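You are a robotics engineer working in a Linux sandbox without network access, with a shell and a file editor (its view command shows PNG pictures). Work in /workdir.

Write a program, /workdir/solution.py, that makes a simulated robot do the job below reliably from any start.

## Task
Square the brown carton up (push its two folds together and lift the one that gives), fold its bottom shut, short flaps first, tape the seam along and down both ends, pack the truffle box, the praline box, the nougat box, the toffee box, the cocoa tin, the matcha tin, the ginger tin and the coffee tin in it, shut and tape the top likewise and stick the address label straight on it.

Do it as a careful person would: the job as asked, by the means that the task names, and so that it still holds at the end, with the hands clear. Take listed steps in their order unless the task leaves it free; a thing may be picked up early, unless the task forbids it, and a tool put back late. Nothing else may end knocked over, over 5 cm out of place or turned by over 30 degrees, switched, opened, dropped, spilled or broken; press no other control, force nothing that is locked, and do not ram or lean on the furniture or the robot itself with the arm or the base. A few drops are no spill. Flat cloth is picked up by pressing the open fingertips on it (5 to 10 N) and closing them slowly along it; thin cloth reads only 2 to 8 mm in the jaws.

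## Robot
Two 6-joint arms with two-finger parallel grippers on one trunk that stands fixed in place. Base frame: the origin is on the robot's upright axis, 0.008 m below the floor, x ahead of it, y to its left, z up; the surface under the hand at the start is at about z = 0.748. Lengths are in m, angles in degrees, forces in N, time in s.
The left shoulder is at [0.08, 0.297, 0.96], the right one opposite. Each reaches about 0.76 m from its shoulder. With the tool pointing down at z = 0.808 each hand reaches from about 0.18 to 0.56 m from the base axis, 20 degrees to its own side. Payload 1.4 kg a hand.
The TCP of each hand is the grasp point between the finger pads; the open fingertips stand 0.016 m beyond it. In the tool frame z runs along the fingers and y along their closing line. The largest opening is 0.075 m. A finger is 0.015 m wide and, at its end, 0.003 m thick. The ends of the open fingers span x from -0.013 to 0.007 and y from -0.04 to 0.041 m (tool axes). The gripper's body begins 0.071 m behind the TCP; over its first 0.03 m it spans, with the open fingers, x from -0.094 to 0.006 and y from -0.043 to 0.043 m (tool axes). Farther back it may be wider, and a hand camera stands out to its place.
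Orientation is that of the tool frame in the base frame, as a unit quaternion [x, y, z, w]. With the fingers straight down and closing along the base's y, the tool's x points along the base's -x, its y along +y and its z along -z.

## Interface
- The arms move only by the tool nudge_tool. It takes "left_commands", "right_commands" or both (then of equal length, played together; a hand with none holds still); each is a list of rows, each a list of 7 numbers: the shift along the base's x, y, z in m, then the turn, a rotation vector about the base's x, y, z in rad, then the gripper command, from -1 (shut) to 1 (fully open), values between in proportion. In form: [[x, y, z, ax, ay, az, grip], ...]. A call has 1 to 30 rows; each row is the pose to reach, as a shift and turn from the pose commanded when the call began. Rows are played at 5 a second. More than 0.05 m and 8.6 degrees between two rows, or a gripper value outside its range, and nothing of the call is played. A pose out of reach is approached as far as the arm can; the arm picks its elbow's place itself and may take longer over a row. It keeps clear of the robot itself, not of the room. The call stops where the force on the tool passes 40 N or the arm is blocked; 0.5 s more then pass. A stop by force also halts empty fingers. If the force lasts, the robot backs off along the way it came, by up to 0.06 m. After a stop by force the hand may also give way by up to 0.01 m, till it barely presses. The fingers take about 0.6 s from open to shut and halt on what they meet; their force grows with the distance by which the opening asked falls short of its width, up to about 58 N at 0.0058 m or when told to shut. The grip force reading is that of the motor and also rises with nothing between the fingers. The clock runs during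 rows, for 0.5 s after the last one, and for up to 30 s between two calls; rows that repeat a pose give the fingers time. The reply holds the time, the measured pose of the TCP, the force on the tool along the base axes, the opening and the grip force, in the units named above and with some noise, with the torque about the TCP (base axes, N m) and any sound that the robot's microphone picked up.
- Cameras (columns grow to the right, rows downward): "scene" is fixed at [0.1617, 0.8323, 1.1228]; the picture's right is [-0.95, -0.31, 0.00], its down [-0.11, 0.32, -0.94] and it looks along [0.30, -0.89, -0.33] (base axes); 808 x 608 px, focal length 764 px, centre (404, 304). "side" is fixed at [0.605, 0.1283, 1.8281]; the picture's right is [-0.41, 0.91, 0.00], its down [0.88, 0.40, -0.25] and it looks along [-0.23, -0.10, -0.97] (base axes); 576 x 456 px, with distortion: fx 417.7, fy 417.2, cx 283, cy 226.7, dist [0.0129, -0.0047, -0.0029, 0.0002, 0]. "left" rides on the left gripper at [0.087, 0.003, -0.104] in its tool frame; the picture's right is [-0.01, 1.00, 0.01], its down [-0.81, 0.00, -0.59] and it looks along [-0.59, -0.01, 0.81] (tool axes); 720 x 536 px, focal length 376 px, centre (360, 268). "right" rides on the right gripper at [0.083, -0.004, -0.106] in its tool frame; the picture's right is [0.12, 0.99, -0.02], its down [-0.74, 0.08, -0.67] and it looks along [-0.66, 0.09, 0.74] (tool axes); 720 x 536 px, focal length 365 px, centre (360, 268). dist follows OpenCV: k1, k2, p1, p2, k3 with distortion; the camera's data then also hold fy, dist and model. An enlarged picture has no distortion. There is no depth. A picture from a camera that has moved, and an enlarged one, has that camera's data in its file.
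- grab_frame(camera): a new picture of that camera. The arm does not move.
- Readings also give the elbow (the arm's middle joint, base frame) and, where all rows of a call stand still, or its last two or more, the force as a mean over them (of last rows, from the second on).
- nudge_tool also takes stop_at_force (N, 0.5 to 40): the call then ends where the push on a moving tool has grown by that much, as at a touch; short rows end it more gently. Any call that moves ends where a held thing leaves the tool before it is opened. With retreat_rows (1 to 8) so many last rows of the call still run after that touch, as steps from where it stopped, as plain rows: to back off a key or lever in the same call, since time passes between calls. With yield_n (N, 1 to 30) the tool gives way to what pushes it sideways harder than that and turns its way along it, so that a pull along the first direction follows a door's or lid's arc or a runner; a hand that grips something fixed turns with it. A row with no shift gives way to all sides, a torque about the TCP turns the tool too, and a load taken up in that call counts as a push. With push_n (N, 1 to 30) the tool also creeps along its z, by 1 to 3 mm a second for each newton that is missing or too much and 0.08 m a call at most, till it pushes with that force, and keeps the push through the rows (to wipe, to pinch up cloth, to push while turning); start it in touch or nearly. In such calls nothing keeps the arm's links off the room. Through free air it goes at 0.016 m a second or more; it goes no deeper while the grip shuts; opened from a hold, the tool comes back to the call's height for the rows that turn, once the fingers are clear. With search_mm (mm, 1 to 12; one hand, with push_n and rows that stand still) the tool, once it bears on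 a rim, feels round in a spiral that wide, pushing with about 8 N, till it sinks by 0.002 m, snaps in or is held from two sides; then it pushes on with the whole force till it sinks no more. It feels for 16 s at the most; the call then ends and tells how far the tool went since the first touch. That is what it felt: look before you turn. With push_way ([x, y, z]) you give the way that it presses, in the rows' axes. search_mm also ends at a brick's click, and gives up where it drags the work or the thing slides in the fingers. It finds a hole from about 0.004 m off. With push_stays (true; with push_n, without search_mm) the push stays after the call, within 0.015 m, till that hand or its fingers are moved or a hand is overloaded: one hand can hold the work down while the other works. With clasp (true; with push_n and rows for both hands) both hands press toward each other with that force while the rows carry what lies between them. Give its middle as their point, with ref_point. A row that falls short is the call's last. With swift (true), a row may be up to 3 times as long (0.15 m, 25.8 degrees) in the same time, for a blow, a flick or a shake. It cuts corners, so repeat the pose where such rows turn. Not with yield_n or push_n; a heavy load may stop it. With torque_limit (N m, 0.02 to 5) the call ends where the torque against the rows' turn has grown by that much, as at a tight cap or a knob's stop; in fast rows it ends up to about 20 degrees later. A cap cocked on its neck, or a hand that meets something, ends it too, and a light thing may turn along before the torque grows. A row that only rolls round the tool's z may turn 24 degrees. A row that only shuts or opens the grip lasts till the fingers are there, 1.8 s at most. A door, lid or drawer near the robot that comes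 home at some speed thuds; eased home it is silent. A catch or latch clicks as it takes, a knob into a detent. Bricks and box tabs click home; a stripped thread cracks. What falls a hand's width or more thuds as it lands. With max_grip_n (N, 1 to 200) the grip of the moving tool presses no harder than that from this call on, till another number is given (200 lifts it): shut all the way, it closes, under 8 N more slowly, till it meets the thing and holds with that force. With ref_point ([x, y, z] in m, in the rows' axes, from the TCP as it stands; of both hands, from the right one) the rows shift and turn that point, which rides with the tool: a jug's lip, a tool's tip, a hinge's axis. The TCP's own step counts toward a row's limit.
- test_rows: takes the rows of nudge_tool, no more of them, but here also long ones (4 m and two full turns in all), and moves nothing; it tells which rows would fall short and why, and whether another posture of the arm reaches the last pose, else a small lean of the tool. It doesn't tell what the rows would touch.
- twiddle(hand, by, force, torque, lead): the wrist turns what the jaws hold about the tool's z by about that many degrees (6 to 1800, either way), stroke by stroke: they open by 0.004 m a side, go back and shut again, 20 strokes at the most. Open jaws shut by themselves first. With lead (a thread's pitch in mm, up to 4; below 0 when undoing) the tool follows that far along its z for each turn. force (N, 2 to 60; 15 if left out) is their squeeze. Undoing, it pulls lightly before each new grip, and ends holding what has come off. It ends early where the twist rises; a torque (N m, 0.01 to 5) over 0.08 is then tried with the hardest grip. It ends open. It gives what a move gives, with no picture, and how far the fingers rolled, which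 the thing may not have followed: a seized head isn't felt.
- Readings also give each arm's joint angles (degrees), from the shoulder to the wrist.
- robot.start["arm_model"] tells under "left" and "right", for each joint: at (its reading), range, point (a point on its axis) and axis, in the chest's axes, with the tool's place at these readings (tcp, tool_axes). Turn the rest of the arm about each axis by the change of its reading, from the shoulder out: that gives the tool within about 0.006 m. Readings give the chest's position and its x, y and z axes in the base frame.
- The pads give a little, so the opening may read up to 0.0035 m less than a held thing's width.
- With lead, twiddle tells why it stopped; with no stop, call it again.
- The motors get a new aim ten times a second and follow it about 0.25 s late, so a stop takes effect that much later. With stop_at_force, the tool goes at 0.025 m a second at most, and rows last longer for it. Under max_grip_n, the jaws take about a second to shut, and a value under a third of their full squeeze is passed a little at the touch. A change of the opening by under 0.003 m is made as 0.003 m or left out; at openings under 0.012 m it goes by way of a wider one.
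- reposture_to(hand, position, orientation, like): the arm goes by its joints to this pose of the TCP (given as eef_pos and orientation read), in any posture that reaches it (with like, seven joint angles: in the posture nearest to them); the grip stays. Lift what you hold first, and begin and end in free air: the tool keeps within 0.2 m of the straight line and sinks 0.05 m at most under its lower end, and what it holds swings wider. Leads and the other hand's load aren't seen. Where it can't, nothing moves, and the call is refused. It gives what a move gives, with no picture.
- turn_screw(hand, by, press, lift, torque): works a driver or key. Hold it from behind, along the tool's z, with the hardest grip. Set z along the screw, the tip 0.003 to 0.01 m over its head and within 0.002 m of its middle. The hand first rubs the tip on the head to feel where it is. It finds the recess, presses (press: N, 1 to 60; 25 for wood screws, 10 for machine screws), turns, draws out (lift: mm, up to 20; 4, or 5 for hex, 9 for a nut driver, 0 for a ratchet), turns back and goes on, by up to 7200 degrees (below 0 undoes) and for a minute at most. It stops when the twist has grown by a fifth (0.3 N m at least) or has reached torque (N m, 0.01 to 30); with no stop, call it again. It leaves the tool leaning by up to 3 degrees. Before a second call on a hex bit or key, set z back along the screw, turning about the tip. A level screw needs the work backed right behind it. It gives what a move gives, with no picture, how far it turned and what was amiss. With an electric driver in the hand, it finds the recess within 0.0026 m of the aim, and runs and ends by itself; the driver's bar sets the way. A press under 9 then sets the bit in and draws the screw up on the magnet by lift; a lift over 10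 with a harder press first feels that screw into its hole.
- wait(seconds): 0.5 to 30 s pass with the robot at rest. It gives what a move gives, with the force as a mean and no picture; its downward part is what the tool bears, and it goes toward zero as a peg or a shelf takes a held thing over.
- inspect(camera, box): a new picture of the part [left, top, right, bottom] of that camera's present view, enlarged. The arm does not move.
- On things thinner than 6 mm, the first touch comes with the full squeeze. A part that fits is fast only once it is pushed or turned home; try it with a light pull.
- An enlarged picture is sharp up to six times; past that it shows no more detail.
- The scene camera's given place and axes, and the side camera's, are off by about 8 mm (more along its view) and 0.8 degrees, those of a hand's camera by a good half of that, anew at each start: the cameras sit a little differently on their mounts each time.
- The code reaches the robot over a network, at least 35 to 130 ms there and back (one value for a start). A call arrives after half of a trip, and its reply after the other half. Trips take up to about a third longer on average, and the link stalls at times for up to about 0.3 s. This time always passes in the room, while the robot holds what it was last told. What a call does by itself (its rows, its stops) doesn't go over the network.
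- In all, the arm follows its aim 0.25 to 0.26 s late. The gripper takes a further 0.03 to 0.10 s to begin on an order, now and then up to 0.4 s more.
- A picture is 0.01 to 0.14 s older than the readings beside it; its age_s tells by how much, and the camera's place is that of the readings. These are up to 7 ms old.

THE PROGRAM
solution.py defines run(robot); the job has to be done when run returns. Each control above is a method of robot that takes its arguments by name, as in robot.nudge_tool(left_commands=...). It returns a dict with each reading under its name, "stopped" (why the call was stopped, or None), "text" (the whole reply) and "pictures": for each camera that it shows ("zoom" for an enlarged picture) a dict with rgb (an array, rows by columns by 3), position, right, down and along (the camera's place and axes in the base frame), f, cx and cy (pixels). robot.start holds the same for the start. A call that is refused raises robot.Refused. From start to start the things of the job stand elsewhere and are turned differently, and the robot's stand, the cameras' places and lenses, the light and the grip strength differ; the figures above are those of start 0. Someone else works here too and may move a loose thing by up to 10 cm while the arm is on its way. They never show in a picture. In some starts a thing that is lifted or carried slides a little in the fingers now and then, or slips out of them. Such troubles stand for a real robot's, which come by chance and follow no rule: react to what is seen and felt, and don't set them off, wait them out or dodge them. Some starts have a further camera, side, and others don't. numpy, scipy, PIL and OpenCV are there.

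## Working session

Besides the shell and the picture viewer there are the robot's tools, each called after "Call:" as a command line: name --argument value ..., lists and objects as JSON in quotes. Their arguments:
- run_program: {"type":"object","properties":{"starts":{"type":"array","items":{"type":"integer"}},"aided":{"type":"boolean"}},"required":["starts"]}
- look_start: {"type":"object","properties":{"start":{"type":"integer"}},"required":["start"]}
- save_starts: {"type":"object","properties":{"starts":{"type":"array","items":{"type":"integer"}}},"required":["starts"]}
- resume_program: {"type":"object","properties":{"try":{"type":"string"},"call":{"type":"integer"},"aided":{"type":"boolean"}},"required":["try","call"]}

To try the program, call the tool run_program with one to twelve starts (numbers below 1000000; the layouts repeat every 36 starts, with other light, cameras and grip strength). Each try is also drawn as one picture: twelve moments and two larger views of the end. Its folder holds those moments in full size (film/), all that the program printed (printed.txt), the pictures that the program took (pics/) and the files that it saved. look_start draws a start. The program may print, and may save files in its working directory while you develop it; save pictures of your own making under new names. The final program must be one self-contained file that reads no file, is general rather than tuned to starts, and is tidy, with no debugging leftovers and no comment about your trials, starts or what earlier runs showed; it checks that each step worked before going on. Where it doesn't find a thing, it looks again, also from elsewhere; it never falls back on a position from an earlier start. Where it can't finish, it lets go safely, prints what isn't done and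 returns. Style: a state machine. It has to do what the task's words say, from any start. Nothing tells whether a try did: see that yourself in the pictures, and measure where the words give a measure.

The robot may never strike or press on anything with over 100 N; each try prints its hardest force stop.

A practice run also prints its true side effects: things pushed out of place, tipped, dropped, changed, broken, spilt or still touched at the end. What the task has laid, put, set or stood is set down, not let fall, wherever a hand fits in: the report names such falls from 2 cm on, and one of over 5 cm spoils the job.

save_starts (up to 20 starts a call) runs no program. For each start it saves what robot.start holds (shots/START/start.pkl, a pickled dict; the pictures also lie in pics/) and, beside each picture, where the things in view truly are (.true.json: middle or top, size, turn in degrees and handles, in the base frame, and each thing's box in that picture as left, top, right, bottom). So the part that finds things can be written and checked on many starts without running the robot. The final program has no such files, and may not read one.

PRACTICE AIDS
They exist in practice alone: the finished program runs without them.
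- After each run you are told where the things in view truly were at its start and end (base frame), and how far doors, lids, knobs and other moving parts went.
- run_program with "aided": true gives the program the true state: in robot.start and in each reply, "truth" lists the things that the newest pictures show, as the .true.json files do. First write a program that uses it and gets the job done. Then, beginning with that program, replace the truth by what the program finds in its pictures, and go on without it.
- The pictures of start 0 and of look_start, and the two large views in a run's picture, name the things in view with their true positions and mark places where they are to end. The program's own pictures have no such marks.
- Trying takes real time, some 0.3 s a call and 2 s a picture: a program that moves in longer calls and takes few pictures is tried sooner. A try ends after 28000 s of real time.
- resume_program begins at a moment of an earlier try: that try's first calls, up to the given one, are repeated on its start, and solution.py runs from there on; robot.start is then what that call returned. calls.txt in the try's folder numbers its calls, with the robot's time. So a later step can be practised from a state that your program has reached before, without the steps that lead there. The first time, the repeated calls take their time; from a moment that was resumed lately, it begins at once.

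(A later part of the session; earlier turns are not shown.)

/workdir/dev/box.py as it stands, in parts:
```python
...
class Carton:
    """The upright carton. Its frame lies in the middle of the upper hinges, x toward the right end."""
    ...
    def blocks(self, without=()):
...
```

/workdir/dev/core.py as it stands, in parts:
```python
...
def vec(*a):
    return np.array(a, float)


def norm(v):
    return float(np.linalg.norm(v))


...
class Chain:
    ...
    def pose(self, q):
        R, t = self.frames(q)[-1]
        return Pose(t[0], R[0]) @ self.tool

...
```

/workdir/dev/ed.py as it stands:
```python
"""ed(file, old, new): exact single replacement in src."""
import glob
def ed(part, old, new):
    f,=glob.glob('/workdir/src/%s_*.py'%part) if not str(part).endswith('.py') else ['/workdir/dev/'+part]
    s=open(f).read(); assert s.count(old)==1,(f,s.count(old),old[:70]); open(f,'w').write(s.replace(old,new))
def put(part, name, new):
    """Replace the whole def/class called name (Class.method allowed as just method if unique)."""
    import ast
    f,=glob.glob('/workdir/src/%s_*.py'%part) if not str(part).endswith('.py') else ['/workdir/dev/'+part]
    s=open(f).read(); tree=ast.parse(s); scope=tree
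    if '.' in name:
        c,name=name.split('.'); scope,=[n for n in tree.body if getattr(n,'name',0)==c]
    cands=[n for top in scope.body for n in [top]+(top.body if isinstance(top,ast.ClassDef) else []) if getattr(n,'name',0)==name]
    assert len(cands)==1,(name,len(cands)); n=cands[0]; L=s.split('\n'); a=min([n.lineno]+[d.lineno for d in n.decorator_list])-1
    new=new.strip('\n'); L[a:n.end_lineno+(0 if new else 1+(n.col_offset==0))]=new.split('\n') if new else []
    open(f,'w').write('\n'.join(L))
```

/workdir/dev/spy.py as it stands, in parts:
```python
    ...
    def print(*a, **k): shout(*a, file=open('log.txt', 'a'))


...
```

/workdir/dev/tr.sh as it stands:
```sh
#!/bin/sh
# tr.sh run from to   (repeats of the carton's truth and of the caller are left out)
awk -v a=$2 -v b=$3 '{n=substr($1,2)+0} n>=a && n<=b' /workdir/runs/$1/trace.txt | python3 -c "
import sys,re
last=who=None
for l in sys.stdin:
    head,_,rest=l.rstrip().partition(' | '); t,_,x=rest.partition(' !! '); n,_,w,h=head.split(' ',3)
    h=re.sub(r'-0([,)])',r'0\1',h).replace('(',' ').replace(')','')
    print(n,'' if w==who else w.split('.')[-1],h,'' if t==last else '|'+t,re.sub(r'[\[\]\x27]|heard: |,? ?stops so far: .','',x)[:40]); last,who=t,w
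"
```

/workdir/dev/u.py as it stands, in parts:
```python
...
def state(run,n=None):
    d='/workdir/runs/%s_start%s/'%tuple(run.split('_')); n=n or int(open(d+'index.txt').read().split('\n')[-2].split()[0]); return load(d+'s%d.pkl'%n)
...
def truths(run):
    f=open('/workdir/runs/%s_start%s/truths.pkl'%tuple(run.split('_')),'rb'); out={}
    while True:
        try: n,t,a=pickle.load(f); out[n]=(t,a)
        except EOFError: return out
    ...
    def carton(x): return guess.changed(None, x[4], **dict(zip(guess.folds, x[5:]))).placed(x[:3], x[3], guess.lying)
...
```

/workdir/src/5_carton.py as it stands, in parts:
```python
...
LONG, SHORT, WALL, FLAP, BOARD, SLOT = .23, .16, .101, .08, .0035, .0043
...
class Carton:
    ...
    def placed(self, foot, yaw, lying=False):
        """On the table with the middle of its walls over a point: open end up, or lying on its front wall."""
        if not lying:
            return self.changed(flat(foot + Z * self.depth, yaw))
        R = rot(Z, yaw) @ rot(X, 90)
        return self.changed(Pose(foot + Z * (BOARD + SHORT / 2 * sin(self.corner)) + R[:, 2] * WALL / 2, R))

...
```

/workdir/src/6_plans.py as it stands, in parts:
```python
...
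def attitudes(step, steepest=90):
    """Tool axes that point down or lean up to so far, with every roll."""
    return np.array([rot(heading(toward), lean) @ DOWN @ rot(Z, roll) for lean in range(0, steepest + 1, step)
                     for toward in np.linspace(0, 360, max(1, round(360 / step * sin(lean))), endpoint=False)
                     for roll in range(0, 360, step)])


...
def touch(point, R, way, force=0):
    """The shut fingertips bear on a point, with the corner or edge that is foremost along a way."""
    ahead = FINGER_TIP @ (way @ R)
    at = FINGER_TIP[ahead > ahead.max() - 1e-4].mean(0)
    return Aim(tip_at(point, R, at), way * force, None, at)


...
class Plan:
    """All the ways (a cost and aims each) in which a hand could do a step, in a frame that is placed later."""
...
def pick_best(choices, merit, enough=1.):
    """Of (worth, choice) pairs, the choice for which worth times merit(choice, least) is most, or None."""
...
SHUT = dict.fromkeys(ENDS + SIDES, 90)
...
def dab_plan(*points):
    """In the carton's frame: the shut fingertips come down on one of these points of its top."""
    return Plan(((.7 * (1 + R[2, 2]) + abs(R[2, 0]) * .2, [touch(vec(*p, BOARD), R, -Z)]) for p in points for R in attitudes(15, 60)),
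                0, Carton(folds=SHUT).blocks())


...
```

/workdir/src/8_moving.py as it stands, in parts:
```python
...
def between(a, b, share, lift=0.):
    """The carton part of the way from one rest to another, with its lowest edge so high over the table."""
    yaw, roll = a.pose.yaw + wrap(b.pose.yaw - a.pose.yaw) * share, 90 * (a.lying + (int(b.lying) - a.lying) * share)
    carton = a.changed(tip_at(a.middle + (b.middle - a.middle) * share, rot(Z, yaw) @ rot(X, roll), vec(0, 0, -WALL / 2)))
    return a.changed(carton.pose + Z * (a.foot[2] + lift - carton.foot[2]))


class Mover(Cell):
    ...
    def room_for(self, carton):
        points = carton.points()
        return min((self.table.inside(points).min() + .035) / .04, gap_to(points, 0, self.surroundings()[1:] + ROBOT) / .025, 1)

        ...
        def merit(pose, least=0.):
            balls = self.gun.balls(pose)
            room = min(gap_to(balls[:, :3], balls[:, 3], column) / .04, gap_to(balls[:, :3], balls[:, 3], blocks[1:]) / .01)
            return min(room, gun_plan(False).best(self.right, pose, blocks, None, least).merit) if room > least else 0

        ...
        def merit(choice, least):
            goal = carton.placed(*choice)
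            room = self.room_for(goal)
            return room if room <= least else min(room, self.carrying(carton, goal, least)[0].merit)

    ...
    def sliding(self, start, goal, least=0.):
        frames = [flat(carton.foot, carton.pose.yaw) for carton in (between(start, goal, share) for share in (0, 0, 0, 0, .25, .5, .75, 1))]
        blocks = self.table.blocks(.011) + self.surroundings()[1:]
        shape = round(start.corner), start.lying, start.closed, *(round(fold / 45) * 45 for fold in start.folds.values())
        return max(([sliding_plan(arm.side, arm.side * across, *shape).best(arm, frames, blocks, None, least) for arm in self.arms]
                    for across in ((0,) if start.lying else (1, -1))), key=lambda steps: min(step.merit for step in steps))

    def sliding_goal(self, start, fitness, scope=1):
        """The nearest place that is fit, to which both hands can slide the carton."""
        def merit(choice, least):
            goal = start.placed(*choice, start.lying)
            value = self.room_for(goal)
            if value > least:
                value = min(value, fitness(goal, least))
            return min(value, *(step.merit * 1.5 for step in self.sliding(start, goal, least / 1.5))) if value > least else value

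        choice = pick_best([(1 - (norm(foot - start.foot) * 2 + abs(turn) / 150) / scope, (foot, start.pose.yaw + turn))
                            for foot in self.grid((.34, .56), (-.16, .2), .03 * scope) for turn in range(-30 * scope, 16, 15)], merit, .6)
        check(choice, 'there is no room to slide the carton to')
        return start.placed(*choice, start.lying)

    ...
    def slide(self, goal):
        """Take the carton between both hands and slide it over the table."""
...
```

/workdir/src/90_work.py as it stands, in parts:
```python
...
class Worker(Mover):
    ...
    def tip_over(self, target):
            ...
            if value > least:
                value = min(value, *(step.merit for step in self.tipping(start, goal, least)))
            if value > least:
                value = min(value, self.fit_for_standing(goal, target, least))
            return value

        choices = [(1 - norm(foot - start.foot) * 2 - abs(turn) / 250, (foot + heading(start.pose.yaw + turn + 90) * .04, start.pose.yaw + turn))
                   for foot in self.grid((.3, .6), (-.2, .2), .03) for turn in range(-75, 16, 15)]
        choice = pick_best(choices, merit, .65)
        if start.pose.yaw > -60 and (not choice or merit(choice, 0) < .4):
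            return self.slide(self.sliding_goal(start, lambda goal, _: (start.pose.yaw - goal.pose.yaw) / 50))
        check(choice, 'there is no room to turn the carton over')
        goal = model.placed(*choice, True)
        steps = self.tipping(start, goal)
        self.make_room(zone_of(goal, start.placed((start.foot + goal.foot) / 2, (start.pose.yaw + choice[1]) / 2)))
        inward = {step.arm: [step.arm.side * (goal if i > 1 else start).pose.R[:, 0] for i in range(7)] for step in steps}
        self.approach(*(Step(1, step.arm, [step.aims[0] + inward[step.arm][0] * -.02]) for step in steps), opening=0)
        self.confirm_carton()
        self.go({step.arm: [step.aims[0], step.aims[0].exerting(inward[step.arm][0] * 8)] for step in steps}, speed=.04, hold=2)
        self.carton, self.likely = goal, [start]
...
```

```bash
cd /workdir && for r in runs/10[0-2]_start*; do [ -f $r/trace.txt ] && grep "roll_tape.dab\|roll_tape.cut_tape\|roll_tape.shut_flaps" $r/trace.txt | sed -e 's/.*| T/T/' -e 's/ t9.*//' | paste - - - | sed -e "s|^|${r##*/} |"; done; cat src/7_cell.py
```

```text
100_start36 T(431,-110,131) y-42		
100_start37 T(459,-136,132) y-47		
100_start38 T(479,-115,131) y-46		
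100_start39 T(447,-137,132) y-39		
100_start40 T(464,-144,132) y-44		
100_start41 T(450,-142,131) y-40		
100_start45 T(449,-138,131) y-43		
100_start47 T(470,-143,131) y-45		
100_start50 T(442,-139,132) y-43		
100_start51 T(485,-137,131) y-47		
101_start38 T(461,-130,131) y-41	T(461,-130,131) y-41	T(461,-130,131) y-41
101_start38 T(463,-129,131) y-41	T(463,-129,131) y-41	T(462,-129,131) y-41
101_start38 T(497,-112,52) y-48	T(497,-112,52) y-48	T(516,-125,52) y-44
101_start38 T(516,-125,52) y-44	T(516,-125,52) y-44	
102_start36 T(430,-119,131) y-43	T(431,-122,131) y-43	T(431,-123,131) y-43
102_start37 T(458,-142,132) y-47	T(457,-142,132) y-47	T(457,-142,132) y-47
102_start37 T(482,-119,53) y-49	T(482,-119,53) y-49	T(482,-119,53) y-49
102_start39 T(440,-133,132) y-45	T(440,-133,132) y-45	T(440,-133,132) y-45
102_start39 T(500,-127,53) y-47	T(500,-127,53) y-47	T(500,-127,53) y-47
102_start40 T(459,-137,132) y-43	T(459,-137,132) y-43	T(459,-137,132) y-43
102_start41 T(449,-133,131) y-40	T(449,-133,131) y-40	T(449,-133,131) y-40
102_start42 T(451,-138,131) y-41	T(450,-138,131) y-41	T(450,-138,131) y-41
102_start45 T(429,-169,131) y-40	T(429,-170,131) y-40	T(434,-170,131) y-38
102_start45 T(478,-129,52) y-48	T(478,-129,52) y-48	T(478,-129,52) y-48
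102_start47 T(444,-162,131) y-43	T(443,-162,131) y-43	T(443,-162,131) y-42
102_start50 T(446,-142,132) y-41	T(446,-142,132) y-41	T(445,-143,132) y-41
102_start50 T(488,-125,53) y-45	T(488,-125,53) y-45	T(488,-125,53) y-45
102_start51 T(477,-139,131) y-45	T(476,-139,131) y-45	T(477,-140,131) y-44
102_start51 T(486,-121,52) y-48	T(486,-121,52) y-48	T(486,-121,52) y-48


# ---------------------------------------------------------------- knowing where things are

TABLE_ABOUT = .745


def check(condition, trouble):
    if not condition:
        raise Trouble(trouble)


def spread(Q, first, count):
    """So many postures that differ most from each other, in a short order."""
    chosen = [first]
    for _ in range(count):
        chosen.append(Q[np.min([np.linalg.norm((Q - q) * (1, 1, 1, 1, 1.3, .6), axis=1) for q in chosen], 0).argmax()])
    order = [chosen.pop(0)]
    while chosen:
        order.append(chosen.pop(int(np.argmin([np.abs(q - order[-1]).max() for q in chosen]))))
    return order[1:]


def raised(arm, yaw, lean=0, out=.27, z=1.):
    """A pose well above the table, at a bearing from the arm's base."""
    return Pose(vec(*arm.chain.base[:2], z) + heading(yaw) * out, rot(Z, yaw) @ rot(Y, -lean) @ DOWN)


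class Cell(Rig):
    """The robot, with what it has seen of the things around it."""

    def __init__(self, robot):
        super().__init__(robot, robot.start['arm_model'])
        self.goods, self.gun, self.feeder, self.card = all_goods(), Gun('tape gun'), Feeder('label feeder'), Card('card')
        self.table, self.carton, self.likely, self.views, self.scene_error, self.doubts = None, None, [], [], Pose(), 0
        self.mounts = {arm: View(robot.start['pictures'][arm.name], [], arm).mount for arm in self.arms}

    def loose(self):
        """The things that stand on the table and may be put elsewhere."""
        things = [good for good in self.goods if not good.packed] + [self.gun]
        return [thing for thing in things if thing.pose and thing not in (self.left.held, self.right.held)]

    def fixed(self):
        return [block for thing in (self.table, self.feeder, self.card) if thing.pose for block in thing.blocks()]

    def blocks(self, *without):
        return self.fixed() + [block for thing in self.loose() + [self.carton] if thing not in without for block in thing.blocks()]

    def look(self, arm=None):
        """A new picture from a hand's camera, or from the scene camera."""
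        camera = arm.name if arm else 'scene'
        view = View(self.call('grab_frame', camera=camera)['pictures'][camera], self.arms, arm)
        if not arm:
            view.pose = view.given @ self.scene_error
        return view

    def viewpoints(self, arm, target, distances, blocks, steep=.5):
        """Postures in which the hand's camera sees a point over its fingers."""
        mount = self.mounts[arm]
        sight = mount.R @ unit(vec(0, -.25, 1))
        R = ATTITUDES[(ATTITUDES @ sight)[:, 2] < -steep]
        P = np.vstack([target - R @ (mount.p + sight * distance) for distance in distances])
        Q, margin = arm.chain.solve_all(P, np.tile(R, (len(distances), 1, 1)))
        Q = Q[margin > 10]
        Q = Q[self.space(arm, blocks, Arm.FULL, bool(self.other(arm).held)).gaps(Q) > .018] if len(Q) else Q
        check(len(Q), f'the {arm.name} hand finds no place to look from')
        return Q

    def aim_camera(self, arm, target, cost):
        """Bring a hand to the posture of least cost from which it sees a point."""
        self.move(arm, arm.chain.pose(min(self.viewpoints(arm, target, (.22, .3), self.blocks()), key=cost)), Arm.FULL)

    def overview(self):
        """Pictures of the whole table."""
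        views, low = [], [Block(Pose((.6, 0, TABLE_ABOUT)), (.45, .9, .11))]
        for how in [(yaw, 0, .3, 1.) for yaw in (35, 0, -35)] + [(yaw, 15, .32, 1.08) for yaw in (-30, -5, 25)]:
            self.travel({arm: raised(arm, *how) for arm in self.arms}, low, Arm.FULL)
            views += [self.look(arm) for arm in self.arms]
        return views + [self.look()], low

    def calibrate(self):
        """Find the flat carton, look at it from many postures and work out the errors of arms and cameras from that."""
        views, low = self.overview()
        brown, sheet = votes(views, BROWN, TABLE_ABOUT), oblong(-1, 1, -1, 1) * (LONG + SHORT, WALL + 2 * FLAP) / 2
        place, yaw, score = seek([(brown, filled(sheet * .95), 1), (brown, border(sheet * 1.12), -.5)], range(-150, -29, 3))
        check(score > .5, 'the flat carton is not in sight')
        low += [Block(Pose((place[0] + .37, 0, .9)), (.2, .6, .17)), Block(Pose((.5, place[1] * .7, 1)), (.5, .015, .5))]
        tours = [spread(self.viewpoints(arm, place + vec(0, arm.side * .06, TABLE_ABOUT), (.26, .31, .36), low, .55), arm.q, 8)
                 for arm in self.arms]
        for postures in zip(*tours):
            self.travel({arm: arm.chain.pose(q) for arm, q in zip(self.arms, postures)}, low[:2])
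            views += [self.look(arm) for arm in self.arms]

        def cameras(x):
            errors = dict(zip(self.arms, x[4:34].reshape(2, -1)))
            return [v.arm.camera(v.read_q, v.mount, errors[v.arm]) if v.arm else v.given @ twist(x[34:]) for v in views]

        flat_carton, doubt = Carton(corner=2), np.r_[np.radians([1, .7, .7, 2, 2, 3]), np.repeat([.007, .004, .007], 3)]
        fit = Fit(lambda x: flat_carton.placed(x[:3], x[3], True).solids(), np.r_[place[:2], TABLE_ABOUT, yaw, np.zeros(36)],
                  np.r_[.03, .03, .015, 5, doubt, doubt, .006, .006, [.012] * 4], views, (45, 30, 18, 10, 6, 4, 3), 16, cameras)
        check(fit.share > .5, 'the pictures of the flat carton do not agree')
        for arm, errors in zip(self.arms, fit.x[4:34].reshape(2, -1)):
            arm.calibrate(errors)
        for view, pose in zip(views, cameras(fit.x)):
            view.pose = pose
        self.scene_error, self.carton = twist(fit.x[34:]), flat_carton.placed(fit.x[:3], fit.x[3], True)
        self.table = Table(views, fit.x[2])
        return views

    def in_sight(self, views, height):
        """The cells of the table over which two pictures show this height."""
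        points = CELLS + Z * (self.table.z + height)
        return (self.table.inside(CELLS) > -.03) & (sum(view.shows(points, view.project(points)) for view in views) > min(len(views) - 1, 1))

    def find(self, thing, views):
        """Seek a thing on the table. A good is sought where nothing else stands."""
        allowed = self.table.inside(CELLS) > -.03
        if isinstance(thing, Good):
            allowed = self.in_sight(views, .02)
            for block in [block for other in self.loose() if other is not thing for block in other.blocks()]:
                allowed &= block.distance(CELLS + Z * (self.table.z + .02)) > .012
        return thing.find(views, self.table.z, allowed)

    def search(self, thing, arm, around):
        """Look for a thing from several sides, around a point and then on toward the carton."""
        views = []
        for target in np.linspace(around, self.carton.foot, 3, endpoint=False):
            for q in spread(self.viewpoints(arm, target, (.32, .4), self.blocks()), arm.q, 4):
                self.move(arm, arm.chain.pose(q), Arm.FULL)
                views += [self.look(arm)] + [self.look()] * (not views)
                if len(views) > 2 and self.find(thing, views):
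                    return
            thing.upset = True
        raise Trouble(f'the {thing.name} is not to be found')

    def relocate(self, thing, arm, guess):
        """Measure a thing from a hand, and search for it if it is not near a guess. Tells whether it was."""
        thing.pose = guess
        there = thing.refine([self.look(arm)], guess)
        if not there:
            self.search(thing, arm, guess.p)
        return there

    def confirm(self, thing, arm):
        """Measure a thing from the hand that is about to take it. Returns how it lies against where it was thought to."""
        thought = thing.pose
        check(self.relocate(thing, arm, thought), f'the {thing.name} was not where it had been')
        check(norm(thing.pose.p - thought.p) < .015 and angle(thing.pose.R, thought.R) < 12, f'the {thing.name} has shifted')
        return thing.pose @ thought.inv()

    def fit_carton(self, views, guess, handicap=0.):
        """How well the pictures bear out a carton near a guess (over 1 where they do), that carton and the cameras' places."""
        def carton(x):
            return guess.changed(None, x[4], **dict(zip(guess.folds, x[5:]))).placed(x[:3], x[3], guess.lying)

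        fit = Fit(lambda x: carton(x).solids(), [*guess.middle[:2], self.table.z, guess.pose.yaw, guess.corner, *guess.folds.values()],
                  [.02, .02, .002, 8, .01 if guess.closed else 12, 6, 6, 6, 6], views, (36, 24, 16, 10, 6, 4, 3))
        return fit.overlap(BROWN) + .4 * fit.share - handicap, carton(fit.x), fit.cameras

    def seek_carton(self, views):
        """Guesses of the carton anywhere on the table, standing or lying."""
        carton, guesses = self.carton, []
        for lying, corner in ((False, 90), (True, 90)) if carton.closed else ((False, 80), (True, 75), (True, 35), (True, 3)):
            model = carton.changed(None, corner).placed(vec(0, 0, 0), 0, lying)
            high = model.points().max(0)
            brown, outline = votes(views, BROWN, self.table.z + high[2] * .6), oblong(-1, 1, -1, 1) * high[:2]
            probes, allowed = [(brown, filled(outline * .85), 1), (brown, border(outline * 1.2), -.5)], self.in_sight(views, high[2] * .6)
            for yaws in np.arange(-180, 0, 6).reshape(5 if corner > 45 else 3, -1):
                place, yaw, _ = seek(probes, yaws, allowed)
                guesses.append(model.placed(place + Z * self.table.z, carton.pose.yaw + wrap(yaw - carton.pose.yaw, 180), lying))
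        return guesses

    def see_carton(self, *others):
        """Look at the carton from both sides and measure it, beginning at the thought state and at other likely ones."""
        carton, arms = self.carton, [arm for arm in self.arms if not arm.held]
        for outward, enough in ((-5, 1.04), (20, 1), (5, .97)):
            target, halos, goals = carton.points().mean(0), [guess.halo() for guess in (carton, *others)], {}
            blocks = self.blocks() + halos[:1] + [Block(Pose((.5, np.clip(target[1], -.08, .08), 1)), (.5, .03, .5))]
            for arm in arms:
                Q, usual = self.viewpoints(arm, target, (.36, .42), blocks), arm.solve(raised(arm, arm.side * outward, 20, .3, 1.1))[0]
                goals[arm] = arm.chain.pose(Q[np.linalg.norm((Q - usual) * (2, 1, 1, 1, 1, .5), axis=1).argmin()])
            self.travel(goals, self.blocks(), Arm.FULL, shunned=halos)
            *_, scene = views = [self.look(arm) for arm in arms] + [self.look()]
            scene.doubt = scene.doubt * (1 + len(arms))
            fits = [self.fit_carton(views, guess) for guess in dict.fromkeys((self.carton, carton, *others))]
            if max(fit[0] for fit in fits) < 1.13:
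                fits += [self.fit_carton(views, guess) for guess in self.seek_carton(views)]
                fits.append(self.fit_carton(views, max(fits, key=lambda fit: fit[0])[1]))
            for side in carton.folds:
                low, high = np.percentile([guess.folds[side] for guess in (self.carton, *others)], (0, 100))
                if high - low > 10:
                    best = max(fits, key=lambda fit: fit[0])[1]
                    fits += [self.fit_carton(views, best.changed(**{side: fold}), .04) for fold in np.arange(low, min(high - 5, 65), 14)]
            quality, carton, cameras = max(fits, key=lambda fit: fit[0])
            if quality > enough:
                self.carton, self.views, self.scene_error = carton, views, scene.given.inv() @ cameras[scene]
                scene.pose = cameras[scene]
                return carton
        raise Trouble('the carton is not to be made out')

    def confirm_carton(self, hand=None, within=.016):
        """With the hands where they are, make sure that the carton has stayed in its place. Returns it as one of them sees it.

        A difference that comes again after a new measurement lies with the cameras, so more is allowed then.
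        """
        views = {arm: self.look(arm) for arm in (*self.arms, None) if not arm or arm.held is not self.gun}
        quality, carton, cameras = self.fit_carton(list(views.values()), self.carton)
        if quality < .95 - .07 * self.doubts or np.abs(carton.points() - self.carton.points())[:, :2].max() > within + .006 * self.doubts:
            self.doubts += 1
            raise Trouble('the carton has shifted')
        self.doubts, carton = 0, carton.changed(views[hand].pose @ cameras[views[hand]].inv() @ carton.pose)
        return carton.placed(vec(*carton.foot[:2], self.table.z), carton.pose.yaw, carton.lying)

    def move(self, arm, pose, opening=None, swept=None):
        """Bring one hand to a pose. The other one makes way if it is idle."""
        other, goals = self.other(arm), {arm: pose}
        swept = swept or arm.balls(arm.solve(pose)[0], arm.hand(opening))
        if not other.busy and gap_between(swept, other.balls())[0] < .02:
            goals[other] = raised(other, other.side * 35)
        self.travel(goals, self.blocks(), {arm: opening})

    def approach(self, *steps, opening=None):
        """Bring hands to where their steps begin."""
        if len(steps) == 1:
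            self.move(steps[0].arm, steps[0].aims[0].pose, opening, steps[0].swept)
        else:
            self.travel({step.arm: step.aims[0].pose for step in steps}, self.blocks(), opening)
        self.settle(*(step.arm for step in steps))
```

```bash
cd /workdir && cat runs/102_start40/index.txt | tail -30 | head -12 | tr '\n' ';'; dev/q <<'E'
from u import *
job=state('102_40',421)
c=job.carton; print(c.foot,c.pose.yaw, job.card.pose.p, job.places[0].foot)
t=time.time()
tg=c.placed(job.places[0].foot,-76)
for s in (1,.75,.5,.25,0):
    g=between(c,tg,s); print(s,job.room_for(g),[round(k.merit,2) for k in job.sliding(c,g)],time.time()-t)
for yaw in (-20,-45,-70,-100):
  print('yaw',yaw)
  for x in (.35,.42,.49,.56):
    print(x,' '.join('%5.2f'%min(k.merit for k in job.sliding(g,g)) for y in (-.25,-.18,-.11,-.04,.03,.1,.17) for g in [c.placed(vec(x,y,job.table.z),yaw)]))
E
```

```text
327 534.70 0.3764 0.0753;327 534.70 0.3764 0.0753;384 644.40 0.2520 0.4934;391 661.60 0.3832 0.0685;401 680.70 0.5295 0.3330;404 687.80 0.5217 0.3494;408 692.30 0.3616 0.1853;421 715.20 0.3860 0.2913;421 715.20 0.3860 0.2913;425 719.80 0.3622 0.1869;428 733.00 0.3558 0.1966;432 734.60 0.3631 0.1868;[0.537 0.07  0.746] -21.900961062013664 [ 0.69  -0.056  0.745] [ 0.43  -0.13   0.746]
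1 1 [0.43, 0.28] 0.07234477996826172
0.75 1 [0.61, 0.4] 0.07898759841918945
0.5 1 [0.69, 0.4] 0.08532404899597168
0.25 0.883348833822662 [0.69, 0.4] 0.09178614616394043
0 -0.21786198831901804 [0.69, 0.4] 0.0981454849243164
yaw -20
0.35  0.37  0.47  0.60  0.57  0.57  0.63  0.66
0.42  0.28  0.40  0.51  0.57  0.59  0.69  0.69
0.49 -1.00  0.28  0.40  0.40  0.51  0.51  0.51
0.56 -1.00 -1.00 -1.00  0.28  0.28  0.28  0.20
yaw -45
0.35  0.60  0.69  0.69  0.69  0.80  0.69  0.69
0.42  0.60  0.69  0.69  0.74  0.80  0.69  0.66
0.49  0.51  0.60  0.69  0.75  0.80  0.69  0.60
0.56  0.40  0.51  0.59  0.70  0.73  0.63  0.56
yaw -70
0.35  0.69  0.80  0.80  0.69  0.66  0.50  0.43
0.42  0.73  0.73  0.73  0.60  0.56  0.49  0.43
0.49  0.56  0.56  0.56  0.56  0.49  0.43  0.43
0.56  0.43  0.43  0.49  0.43  0.43  0.39  0.38
yaw -100
0.35  0.34  0.27  0.36  0.38  0.38  0.38  0.57
0.42  0.19  0.17  0.39  0.39  0.37  0.46  0.49
0.49 -1.00 -1.00  0.17  0.24  0.24  0.24  0.24
0.56 -1.00 -1.00 -1.00 -1.00  0.10  0.14  0.10
```

```bash
cd /workdir && dev/q <<'E'
from ed import *
ed(8,'''    def sliding_goal(self, start, fitness, scope=1):
        """The nearest place that is fit, to which both hands can slide the carton."""
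''','''    def sliding_goal(self, start, fitness, scope=1, wish=None):
        """A fit place to which both hands can slide the carton, as near as can be to its start or to a wish."""
        wish = wish or start

''')
ed(8,'''        choice = pick_best([(1 - (norm(foot - start.foot) * 2 + abs(turn) / 150) / scope, (foot, start.pose.yaw + turn))''',
'''        choice = pick_best([(1 - (norm(foot - wish.foot) * 2 + abs(turn) / 150) / scope, (foot, wish.pose.yaw + turn))''')
ed(90,'''        choice = pick_best(choices, merit, .65)
        if start.pose.yaw > -60 and (not choice or merit(choice, 0) < .4):
            return self.slide(self.sliding_goal(start, lambda goal, _: (start.pose.yaw - goal.pose.yaw) / 50))
''','''        choice, ready = pick_best(choices, merit, .65), start.placed(self.places[0].foot, -76)
        if (start.pose.yaw > -60 or norm(start.foot - ready.foot) > .05) and (not choice or merit(choice, 0) < .4):
            return self.slide(self.sliding_goal(start, lambda goal, _: (-46 - goal.pose.yaw) / 50, wish=ready))
''')
ed(6,'''    """In the carton's frame: the shut fingertips come down on one of these points of its top."""
    return Plan(((.7 * (1 + R[2, 2]) + abs(R[2, 0]) * .2, [touch(vec(*p, BOARD), R, -Z)]) for p in points for R in attitudes(15, 60)),
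                0, Carton(folds=SHUT).blocks())''','''    """In the carton's frame: the shut fingertips come down on one of these points of its top, not so flat that they dig in."""
    return Plan(((.7 * (1 + R[2, 2]) + abs(R[2, 0]) * .2 + max(abs(R[2, 1]) - .58, 0) * 6, [touch(vec(*p, BOARD), R, -Z)])
                 for p in points for R in attitudes(15, 60)), 0, Carton(folds=SHUT).blocks())''')
E
grep -v "bare 0" runs/102_start42/log.txt | tail -48 | head -32 | cut -c1-160; dev/tr.sh 102_start42 340 356 | cut -c1-130;  dev/tr.sh 102_start42 402 424 | cut -c1-130
```

```text
  #333 toffee box off (6,-3) 0
= gather -> gather #344 565s cpu43
  #347 cocoa tin off (7,-2) 0
gather: something lies where the cocoa tin is to go
= gather -> draw_back #356 584s cpu43
= draw_back -> take_stock #359 592s cpu44
  #370 see 1.16 (452,-138,131) y-41 UP c87 f90/90/88/89 | T(450,-139,131) y-41 t90 c88 f94/90/90/90?
= take_stock -> gather #370 608s cpu44
= gather -> turn_over #370 608s cpu44
  #374 see 1.17 (452,-138,131) y-41 UP c87 f90/90/88/89 | T(450,-139,131) y-41 t90 c88 f94/90/90/90?
= turn_over -> turn_over #383 631s cpu50
  #388 see 1.29 (465,-128,131) y-67 UP c87 f90/90/88/89 | T(463,-127,131) y-68 t90 c88 f94/90/90/90?
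= turn_over -> turn_over #397 660s cpu52
  #402 see 1.17 (521,-128,83) y-66 LY c90 f0/1/4/0 | T(521,-126,83) y-66 t0 c88 f-1/1/1/1?
= turn_over -> set_up #402 669s cpu57
set_up: something lies where the cocoa tin is to go
= set_up -> draw_back #415 694s cpu57
= draw_back -> take_stock #418 700s cpu57
  #430 see 1.17 (520,-124,83) y-66 LY c90 f-1/3/4/0 | T(521,-126,83) y-66 t0 c88 f-1/1/1/1?
= take_stock -> set_up #430 714s cpu58
set_up: something lies where the cocoa tin is to go
= set_up -> draw_back #443 734s cpu58
= draw_back -> take_stock #446 740s cpu58
  #457 see 1.16 (522,-128,83) y-66 LY c90 f-1/1/4/-0 | T(521,-126,83) y-66 t0 c88 f-1/1/1/1?
= take_stock -> set_up #457 753s cpu59
set_up: something lies where the cocoa tin is to go
= set_up -> draw_back #471 775s cpu59
= draw_back -> take_stock #474 781s cpu59
  #485 see 1.17 (520,-124,83) y-66 LY c90 f-0/3/5/-0 | T(521,-126,83) y-66 t0 c88 f-1/1/1/1?
= take_stock -> set_up #485 794s cpu59
set_up: something lies where the cocoa tin is to go
= set_up -> draw_back #497 814s cpu60
#340 lower l 355,330,28 e 1,1,2 F 1,1,0 w45 |T(450,-139,131) y-41 t90 c88 f94/90/90/90 
#341 settle l 353,328,26 e -1,-1,0 F -1,-1,0 w45  
#342 lower l 349,328,17 e -5,-1,-2 F 0,-1,1 w45  
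#343 release l 352,329,17 e -2,0,-1 F 0,0,-1 w63  
#344 back_off l 351,329,85 e -3,-1,-4 F 0,-1,-2 w63  
#345 travel l 712,283,64 e 0,2,-2 F -9,0,1 w63  
#346 settle l 712,281,65 e 0,0,-1 F -3,1,0 w63  
#348 grasp l 740,280,21 e 5,1,4 F -3,0,0 w63  
#349 settle l 731,279,6 e -4,0,-11 F 4,0,1 w63  
#350  l 733,278,15 e -2,-1,-2 F 5,0,0 w63  
#351 jaws l 734,278,19 e -1,-1,2 F 2,0,0 w46  
#352 back_off l 725,280,67 e 1,0,0 F 5,-1,-1 w46  
#353 travel l 492,466,62 e 2,2,-7 F 4,2,-1 w46  
#354 settle l 490,464,68 e 0,-1,-1 F 2,1,-2 w46  
#355 lower l 500,466,52 e 11,2,26 F 0,0,6 w46  
#356  l 488,460,66 e -2,-4,-2 F 0,0,-3 w46  
#403 travel l 383,156,75 e 5,-1,0 F 1,0,1 w63 |T(521,-126,83) y-66 t0 c88 f-1/1/1/1? 
#404 settle l 377,158,71 e -1,1,-4 F 4,-1,-2 w63  
#405  l 377,157,73 e -1,1,-2 F 4,-1,-1 w63  
#407 grasp l 378,155,24 e 2,-1,5 F 0,0,0 w63  
#408 settle l 375,157,17 e -1,1,-2 F -1,0,0 w63  
#409 jaws l 374,157,16 e -2,1,-3 F 0,0,0 w46  
#410 back_off l 372,158,67 e -4,2,-7 F 0,0,-1 w46  
#411 travel l 489,470,67 e 4,0,-2 F -4,-1,0 w46 |T(521,-126,83) y-66 t0 c88 f-1/1/1/1 
#412 settle l 482,468,64 e -3,-2,-5 F -3,-2,-2 w46  
#413  l 485,470,69 e 0,0,0 F 0,0,0 w46  
#414 lower l 492,473,49 e 7,3,22 F 5,2,9 w46  
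#415  l 483,470,66 e -2,0,-4 F 1,0,-2 w46  
#416 draw_back l 484,472,65 e 1,2,-1 F -4,-2,0 w46 r 419,-234,268 e 0,0,0 F -2,0,-2 w75  
#417  l 484,471,138 e 2,1,-4 F -5,-3,-2 w46  
#418  r 413,-236,339 e -1,1,1 F -3,0,-3 w75  
#419 travel l 382,156,64 e 2,1,-5 F 1,0,0 w46  
#420 settle l 378,155,69 e -2,0,0 F 2,0,-1 w46  
#421 lower l 381,154,34 e 1,-1,7 F 0,0,0 w46  
#422 settle l 378,156,24 e -2,1,-3 F -2,1,1 w46 |T(521,-126,83) y-66 t0 c88 f-1/1/1/1? 
#423  l 381,154,26 e 1,-1,-1 F 0,0,0 w46  
#424 lower l 382,153,19 e 2,-2,-1 F 0,-1,1 w46  
```

```bash
cd /workdir && cat src/4_things.py; dev/q <<'E'
from u import *
T=truths('102_42'); t=T[414][0]
for k,v in t.items():
    if 'centre' in v and 'carton' not in k: print(k,np.round(v['centre'],3),v.get('size'),v['n'])
job=state('102_42',402)
for g in job.goods: print(g.name,g.pose.p,g.lying)
E
```

```text
# ---------------------------------------------------------------- the things on the table

class Table:
    """The table top, with its frame at the near left corner."""
    WIDTH = 1.275

    def __init__(self, views, height):
        dark, w = votes(views, DARK, height), self.WIDTH
        edges = [np.vstack([line((-d, 0), (-d, -w)), line((0, d), (.25, d)), line((0, -w - d), (.25, -w - d))]) for d in (.01, -.01)]
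        place, yaw, self.score = seek([(dark, edges[0], 1), (dark, edges[1], -1)], range(-15, 16))
        self.z, self.pose = height, flat(place + Z * height, yaw)

    def inside(self, points):
        """How far points lie within the edges."""
        x, y, _ = np.moveaxis(self.pose.inv() @ points, -1, 0)
        return np.minimum(x, np.minimum(-y, y + self.WIDTH))

    def blocks(self, sunk=0):
        return [Block(self.pose @ Pose((.4, -self.WIDTH / 2, -.1 - sunk)), (.41, self.WIDTH / 2 + .01, .1))]


class Thing:
    """Something that stands upright, with its frame at its foot."""
    SURE, TURN = .65, 4

    def __init__(self, name):
        self.name, self.pose, self.upset = name, None, False

    def find(self, views, height, allowed):
        """Seek it all over the allowed part of the table."""
        place, yaw, score = seek(self.probes(lambda colour, z: votes(views, colour, height + z)), self.YAWS, allowed)
        return score > self.SURE and self.refine(views, flat(place + Z * height, yaw))

    def refine(self, views, guess):
        """Measure it near a guess. Tells how well the pictures bear it out: 0 if it is not there."""
        fit = Fit(lambda x: self.solids(flat(x[:3], x[3])), [*guess.p, guess.yaw], (.01, .01, .0015, self.TURN), views, step=6)
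        there = fit.share > .33 and fit.count > 12
        if there:
            self.pose = flat(fit.x[:3], fit.x[3])
        return fit.share * there

    def balls(self, pose):
        return np.column_stack([pose @ self.BALLS[:, :3], self.BALLS[:, 3]])


class Good(Thing):
    """A box or tin to be packed. If it has fallen on its side, its lid faces along x."""
    HEIGHT, WEIGHT, WIDTHS, BALANCE, BALLS = .0365, .4, (.03, .068), vec(0, 0, .018), np.array([(0, 0, .018, .028)])
    OUTLINE, ON_SIDE, TURN, SURE = oblong(-.023, .023, -.023, .023), Pose((-HEIGHT / 2, 0, .0232), rot(Y, 90)), 15, .5

    def __init__(self, name, colour, lying=False):
        super().__init__(name)
        self.colour, self.packed, self.lying = colour, False, lying

    @property
    def square(self):
        return self.lying or isinstance(self, Box)

    def body(self, pose):
        return pose @ self.ON_SIDE if self.lying else pose

    def probes(self, votes_at):
        top = votes_at(self.colour, self.HEIGHT - .004)
        return [(votes_at(self.colour, .015), filled(self.OUTLINE * .7), .7), (top, border(self.OUTLINE * .8), .5),
                (top, border(self.OUTLINE * 1.35), -.5), (top, disc(0, 0, .05), -.3)]

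    def find(self, views, height, allowed):
        """One that may have been upset is also sought lying."""
        self.lying = False
        best = super().find(views, height, allowed)
        if self.upset:
            place, turn, score = seek(Good.probes(self, lambda colour, z: votes(views, colour, height + z)), Box.YAWS, allowed)
            for lying, yaw in [(False, turn)] + [(True, turn + more) for more in (0, 45, 90, 135)] if score > .4 else ():
                trial = type(self)(self.name, self.colour, lying)
                merit = trial.refine(views, flat(place + Z * height, yaw)) - .06 * lying
                if merit > best:
                    best, self.pose, self.lying = merit, trial.pose, lying
            if self.lying and self.printed(views, -1) > self.printed(views, 1):
                self.pose = self.pose @ flat((0, 0, 0), 180)
        return best

    def printed(self, views, end):
        """Above 0 if an end of the lying good is seen to bear print, as its lid does; below 0 if it is seen to be plain."""
        points, normal = self.body(self.pose) @ np.insert(filled(disc(0, 0, .013)), 2, self.HEIGHT * (end > 0), 1), self.pose.R[:, 0] * end
        seen = [view for view in views if unit(view.pose.p - points[0]) @ normal > .4 and view.shows(points, view.project(points)).all()]
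        return sum(np.clip(view.colours(view.project(points)).std(0).max() / .08, 0, 2) - 1 for view in seen)


class Box(Good):
    YAWS = range(0, 90, 10)

    def solids(self, pose):
        return [Solid(self.body(pose), self.OUTLINE, 0, .036, self.colour)]

    def blocks(self):
        return [Block(self.body(self.pose) @ Pose(Z * .018), (.023, .023, .018))]


class Tin(Good):
    YAWS, SURE = (0,), .65

    def probes(self, votes_at):
        lid, body = votes_at(CREAM, self.HEIGHT), votes_at(self.colour, self.HEIGHT - .007)
        return [(lid, filled(disc(0, 0, .012)), .6), (lid, disc(0, 0, .028), -.4), (body, disc(0, 0, .021), .7),
                (votes_at(self.colour, .012), disc(0, 0, .01), .3), (body, disc(0, 0, .045), -.7)]

    def solids(self, pose):
        body = Solid(self.body(pose), disc(0, 0, .0233), 0, .037, self.colour)
        return [body] if self.lying else [body, Solid(pose, disc(0, 0, .018, 16), .037, .0372, CREAM)]

    def blocks(self):
        return [Block(self.body(self.pose) @ flat(Z * .0185, yaw), (.0215, .0125, .0185)) for yaw in (0, 60, 120)]


def all_goods():
    return [Box('truffle box', Colour((148, 188), (.33, 2))), Box('praline box', Colour((200, 235), (.4, 2))),
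            Box('nougat box', Colour((315, 357), (.3, .8))), Box('toffee box', Colour((16, 37), (.6, 2))),
            Tin('cocoa tin', RED), Tin('matcha tin', Colour((62, 105), (.38, 2))),
            Tin('ginger tin', Colour((32, 54), (.55, 2))), Tin('coffee tin', Colour(light=(-1, .36)))]


class Gun(Thing):
    """The tape gun, lying on its side: x runs from the handle to the nose."""
    YAWS, WIDTHS = range(-180, 180, 5), (.012, .03)
    ROLLER, ROLLER_RADIUS, BALANCE, WEIGHT = vec(.1422, -.052, .03), .0115, vec(.015, 0, .029), 4.4
    HANDLE, ROLL, HUB = oblong(-.153, -.024, -.0272, -.0078), disc(.036, .0095, .0537, 28), disc(.036, .0095, .0373, 24)
    BALLS = np.array([(*p, .029, .028) for p in disc(.038, .009, .028, 8)]
                     + [(.1422, -.052, z, .0115) for z in (.012, .029, .044)]
                     + [(x, y, z, r) for x, y, r in ((.122, -.036, .012), (.1, -.04, .014)) for z in (.014, .041)]
                     + [(x, -.0175, .027, .014) for x in np.linspace(-.141, -.03, 6)])

    def probes(self, votes_at):
        red, amber, handle = votes_at(RED, .052), votes_at(AMBER, .045), votes_at(RED, .03)
        return [(red, filled(disc(.036, .0095, .03)), .5), (amber, disc(.036, .0095, .047), .5),
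                (handle, line((-.145, -.0175), (-.03, -.0175)), .7)]

    def solids(self, pose):
        return [Solid(pose, self.ROLL, .003, .052, AMBER), Solid(pose, self.HUB, .052, .0525, RED),
                Solid(pose, self.HANDLE, .0125, .043, RED), Solid(pose, oblong(.08, .154, -.064, -.02), 0, .056)]

    def blocks(self):
        return [Block(self.pose @ flat((.036, .0095, .027), yaw), (.05, .029, .027)) for yaw in (0, 60, 120)] + [
            Block(self.pose @ Pose((.118, -.04, .027)), (.036, .024, .027)),
            Block(self.pose @ Pose((-.085, -.0175, .022)), (.069, .011, .022))]


class Feeder(Thing):
    """The label feeder. Its frame lies under the middle of the label, x away from the label's free end."""
    YAWS, HEIGHT = range(-180, 180, 5), .075

    def probes(self, votes_at):
        white, navy = votes_at(WHITE, self.HEIGHT), votes_at(NAVY, self.HEIGHT - .005)
        rim = [line((0, .047), (.075, .047)), line((.075, .047), (.075, -.047)), line((.075, -.047), (0, -.047))]
        return [(white, filled(oblong(-.045, .025, -.028, .028)), .6), (white, border(oblong(-.06, .04, -.042, .042)), -.4),
                (navy, np.vstack(rim), .6)]

    def solids(self, pose):
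        return Label('').solids(pose + Z * self.HEIGHT) + [Solid(pose, oblong(-.025, .092, -.06, .06), 0, self.HEIGHT - .002, DARK)]

    def blocks(self):
        return [Block(self.pose @ Pose((.033, 0, .037)), (.059, .06, .037))]


class Label(Thing):
    """The address label. Its balls are the room that it takes as it hangs from the jaws."""
    WEIGHT, WIDTHS, BALANCE, TURN = 0, (-1, .005), vec(0, 0, 0), 8
    BALLS = np.array([(x, y, z, .014) for x, z in ((0, -.005), (.035, -.02)) for y in (-.02, .02)])

    def solids(self, pose):
        return [Solid(pose, oblong(-.05, .031, -.0325, .0325), 0, .0003, WHITE)]


class Card(Thing):
    """The instruction card that leans behind the work, with its frame in the middle of its lower edge."""
    YAWS, SURE = range(-40, 41, 2), .5

    def probes(self, votes_at):
        cream = votes_at(CREAM, 0)
        ends = [line((.01, side * .235), (.01, side * .26)) for side in (1, -1)]
        return [(cream, filled(oblong(.01, .04, -.21, .21)), 1), (cream, line((-.012, -.22), (-.012, .22)), -.5),
                (cream, np.vstack(ends), -.3)]

    def solids(self, pose):
        return [Solid(pose @ Pose(R=rot(Y, -60)), oblong(0, .3, -.21, .21), 0, .001, CREAM)]

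    def blocks(self):
        return [Block(self.pose @ Pose(R=rot(Y, -60)) @ Pose((.15, 0, -.08)), (.155, .215, .082))]
truffle box [0.379 0.253 0.749] [0.046, 0.046, 0.036] 414
praline box [0.329 0.523 0.749] [0.046, 0.046, 0.036] 414
nougat box [0.484 0.445 0.748] [0.046, 0.046, 0.036] 414
toffee box [0.353 0.332 0.749] [0.046, 0.046, 0.036] 414
cocoa tin [0.502 0.467 0.785] [0.047, 0.047, 0.037] 414
matcha tin [0.421 0.498 0.749] [0.047, 0.047, 0.037] 414
ginger tin [0.368 0.417 0.749] [0.047, 0.047, 0.037] 414
coffee tin [0.509 0.304 0.749] [0.047, 0.047, 0.037] 414
address label [ 0.41  -0.497  0.806] [0.065, 0.1, 0.0] 414
label feeder [ 0.438 -0.479  0.768] [0.12, 0.118, 0.075] 308
red tape gun [ 0.459 -0.627  0.76 ] [0.307, 0.125, 0.058] 308
truffle box [0.369 0.255 0.731] False
praline box [0.319 0.53  0.733] False
nougat box [0.451 0.382 0.732] False
toffee box [0.344 0.334 0.733] False
cocoa tin [0.378 0.157 0.733] False
matcha tin [0.41  0.502 0.732] False
ginger tin [0.36  0.423 0.733] False
coffee tin [0.499 0.309 0.732] False
```

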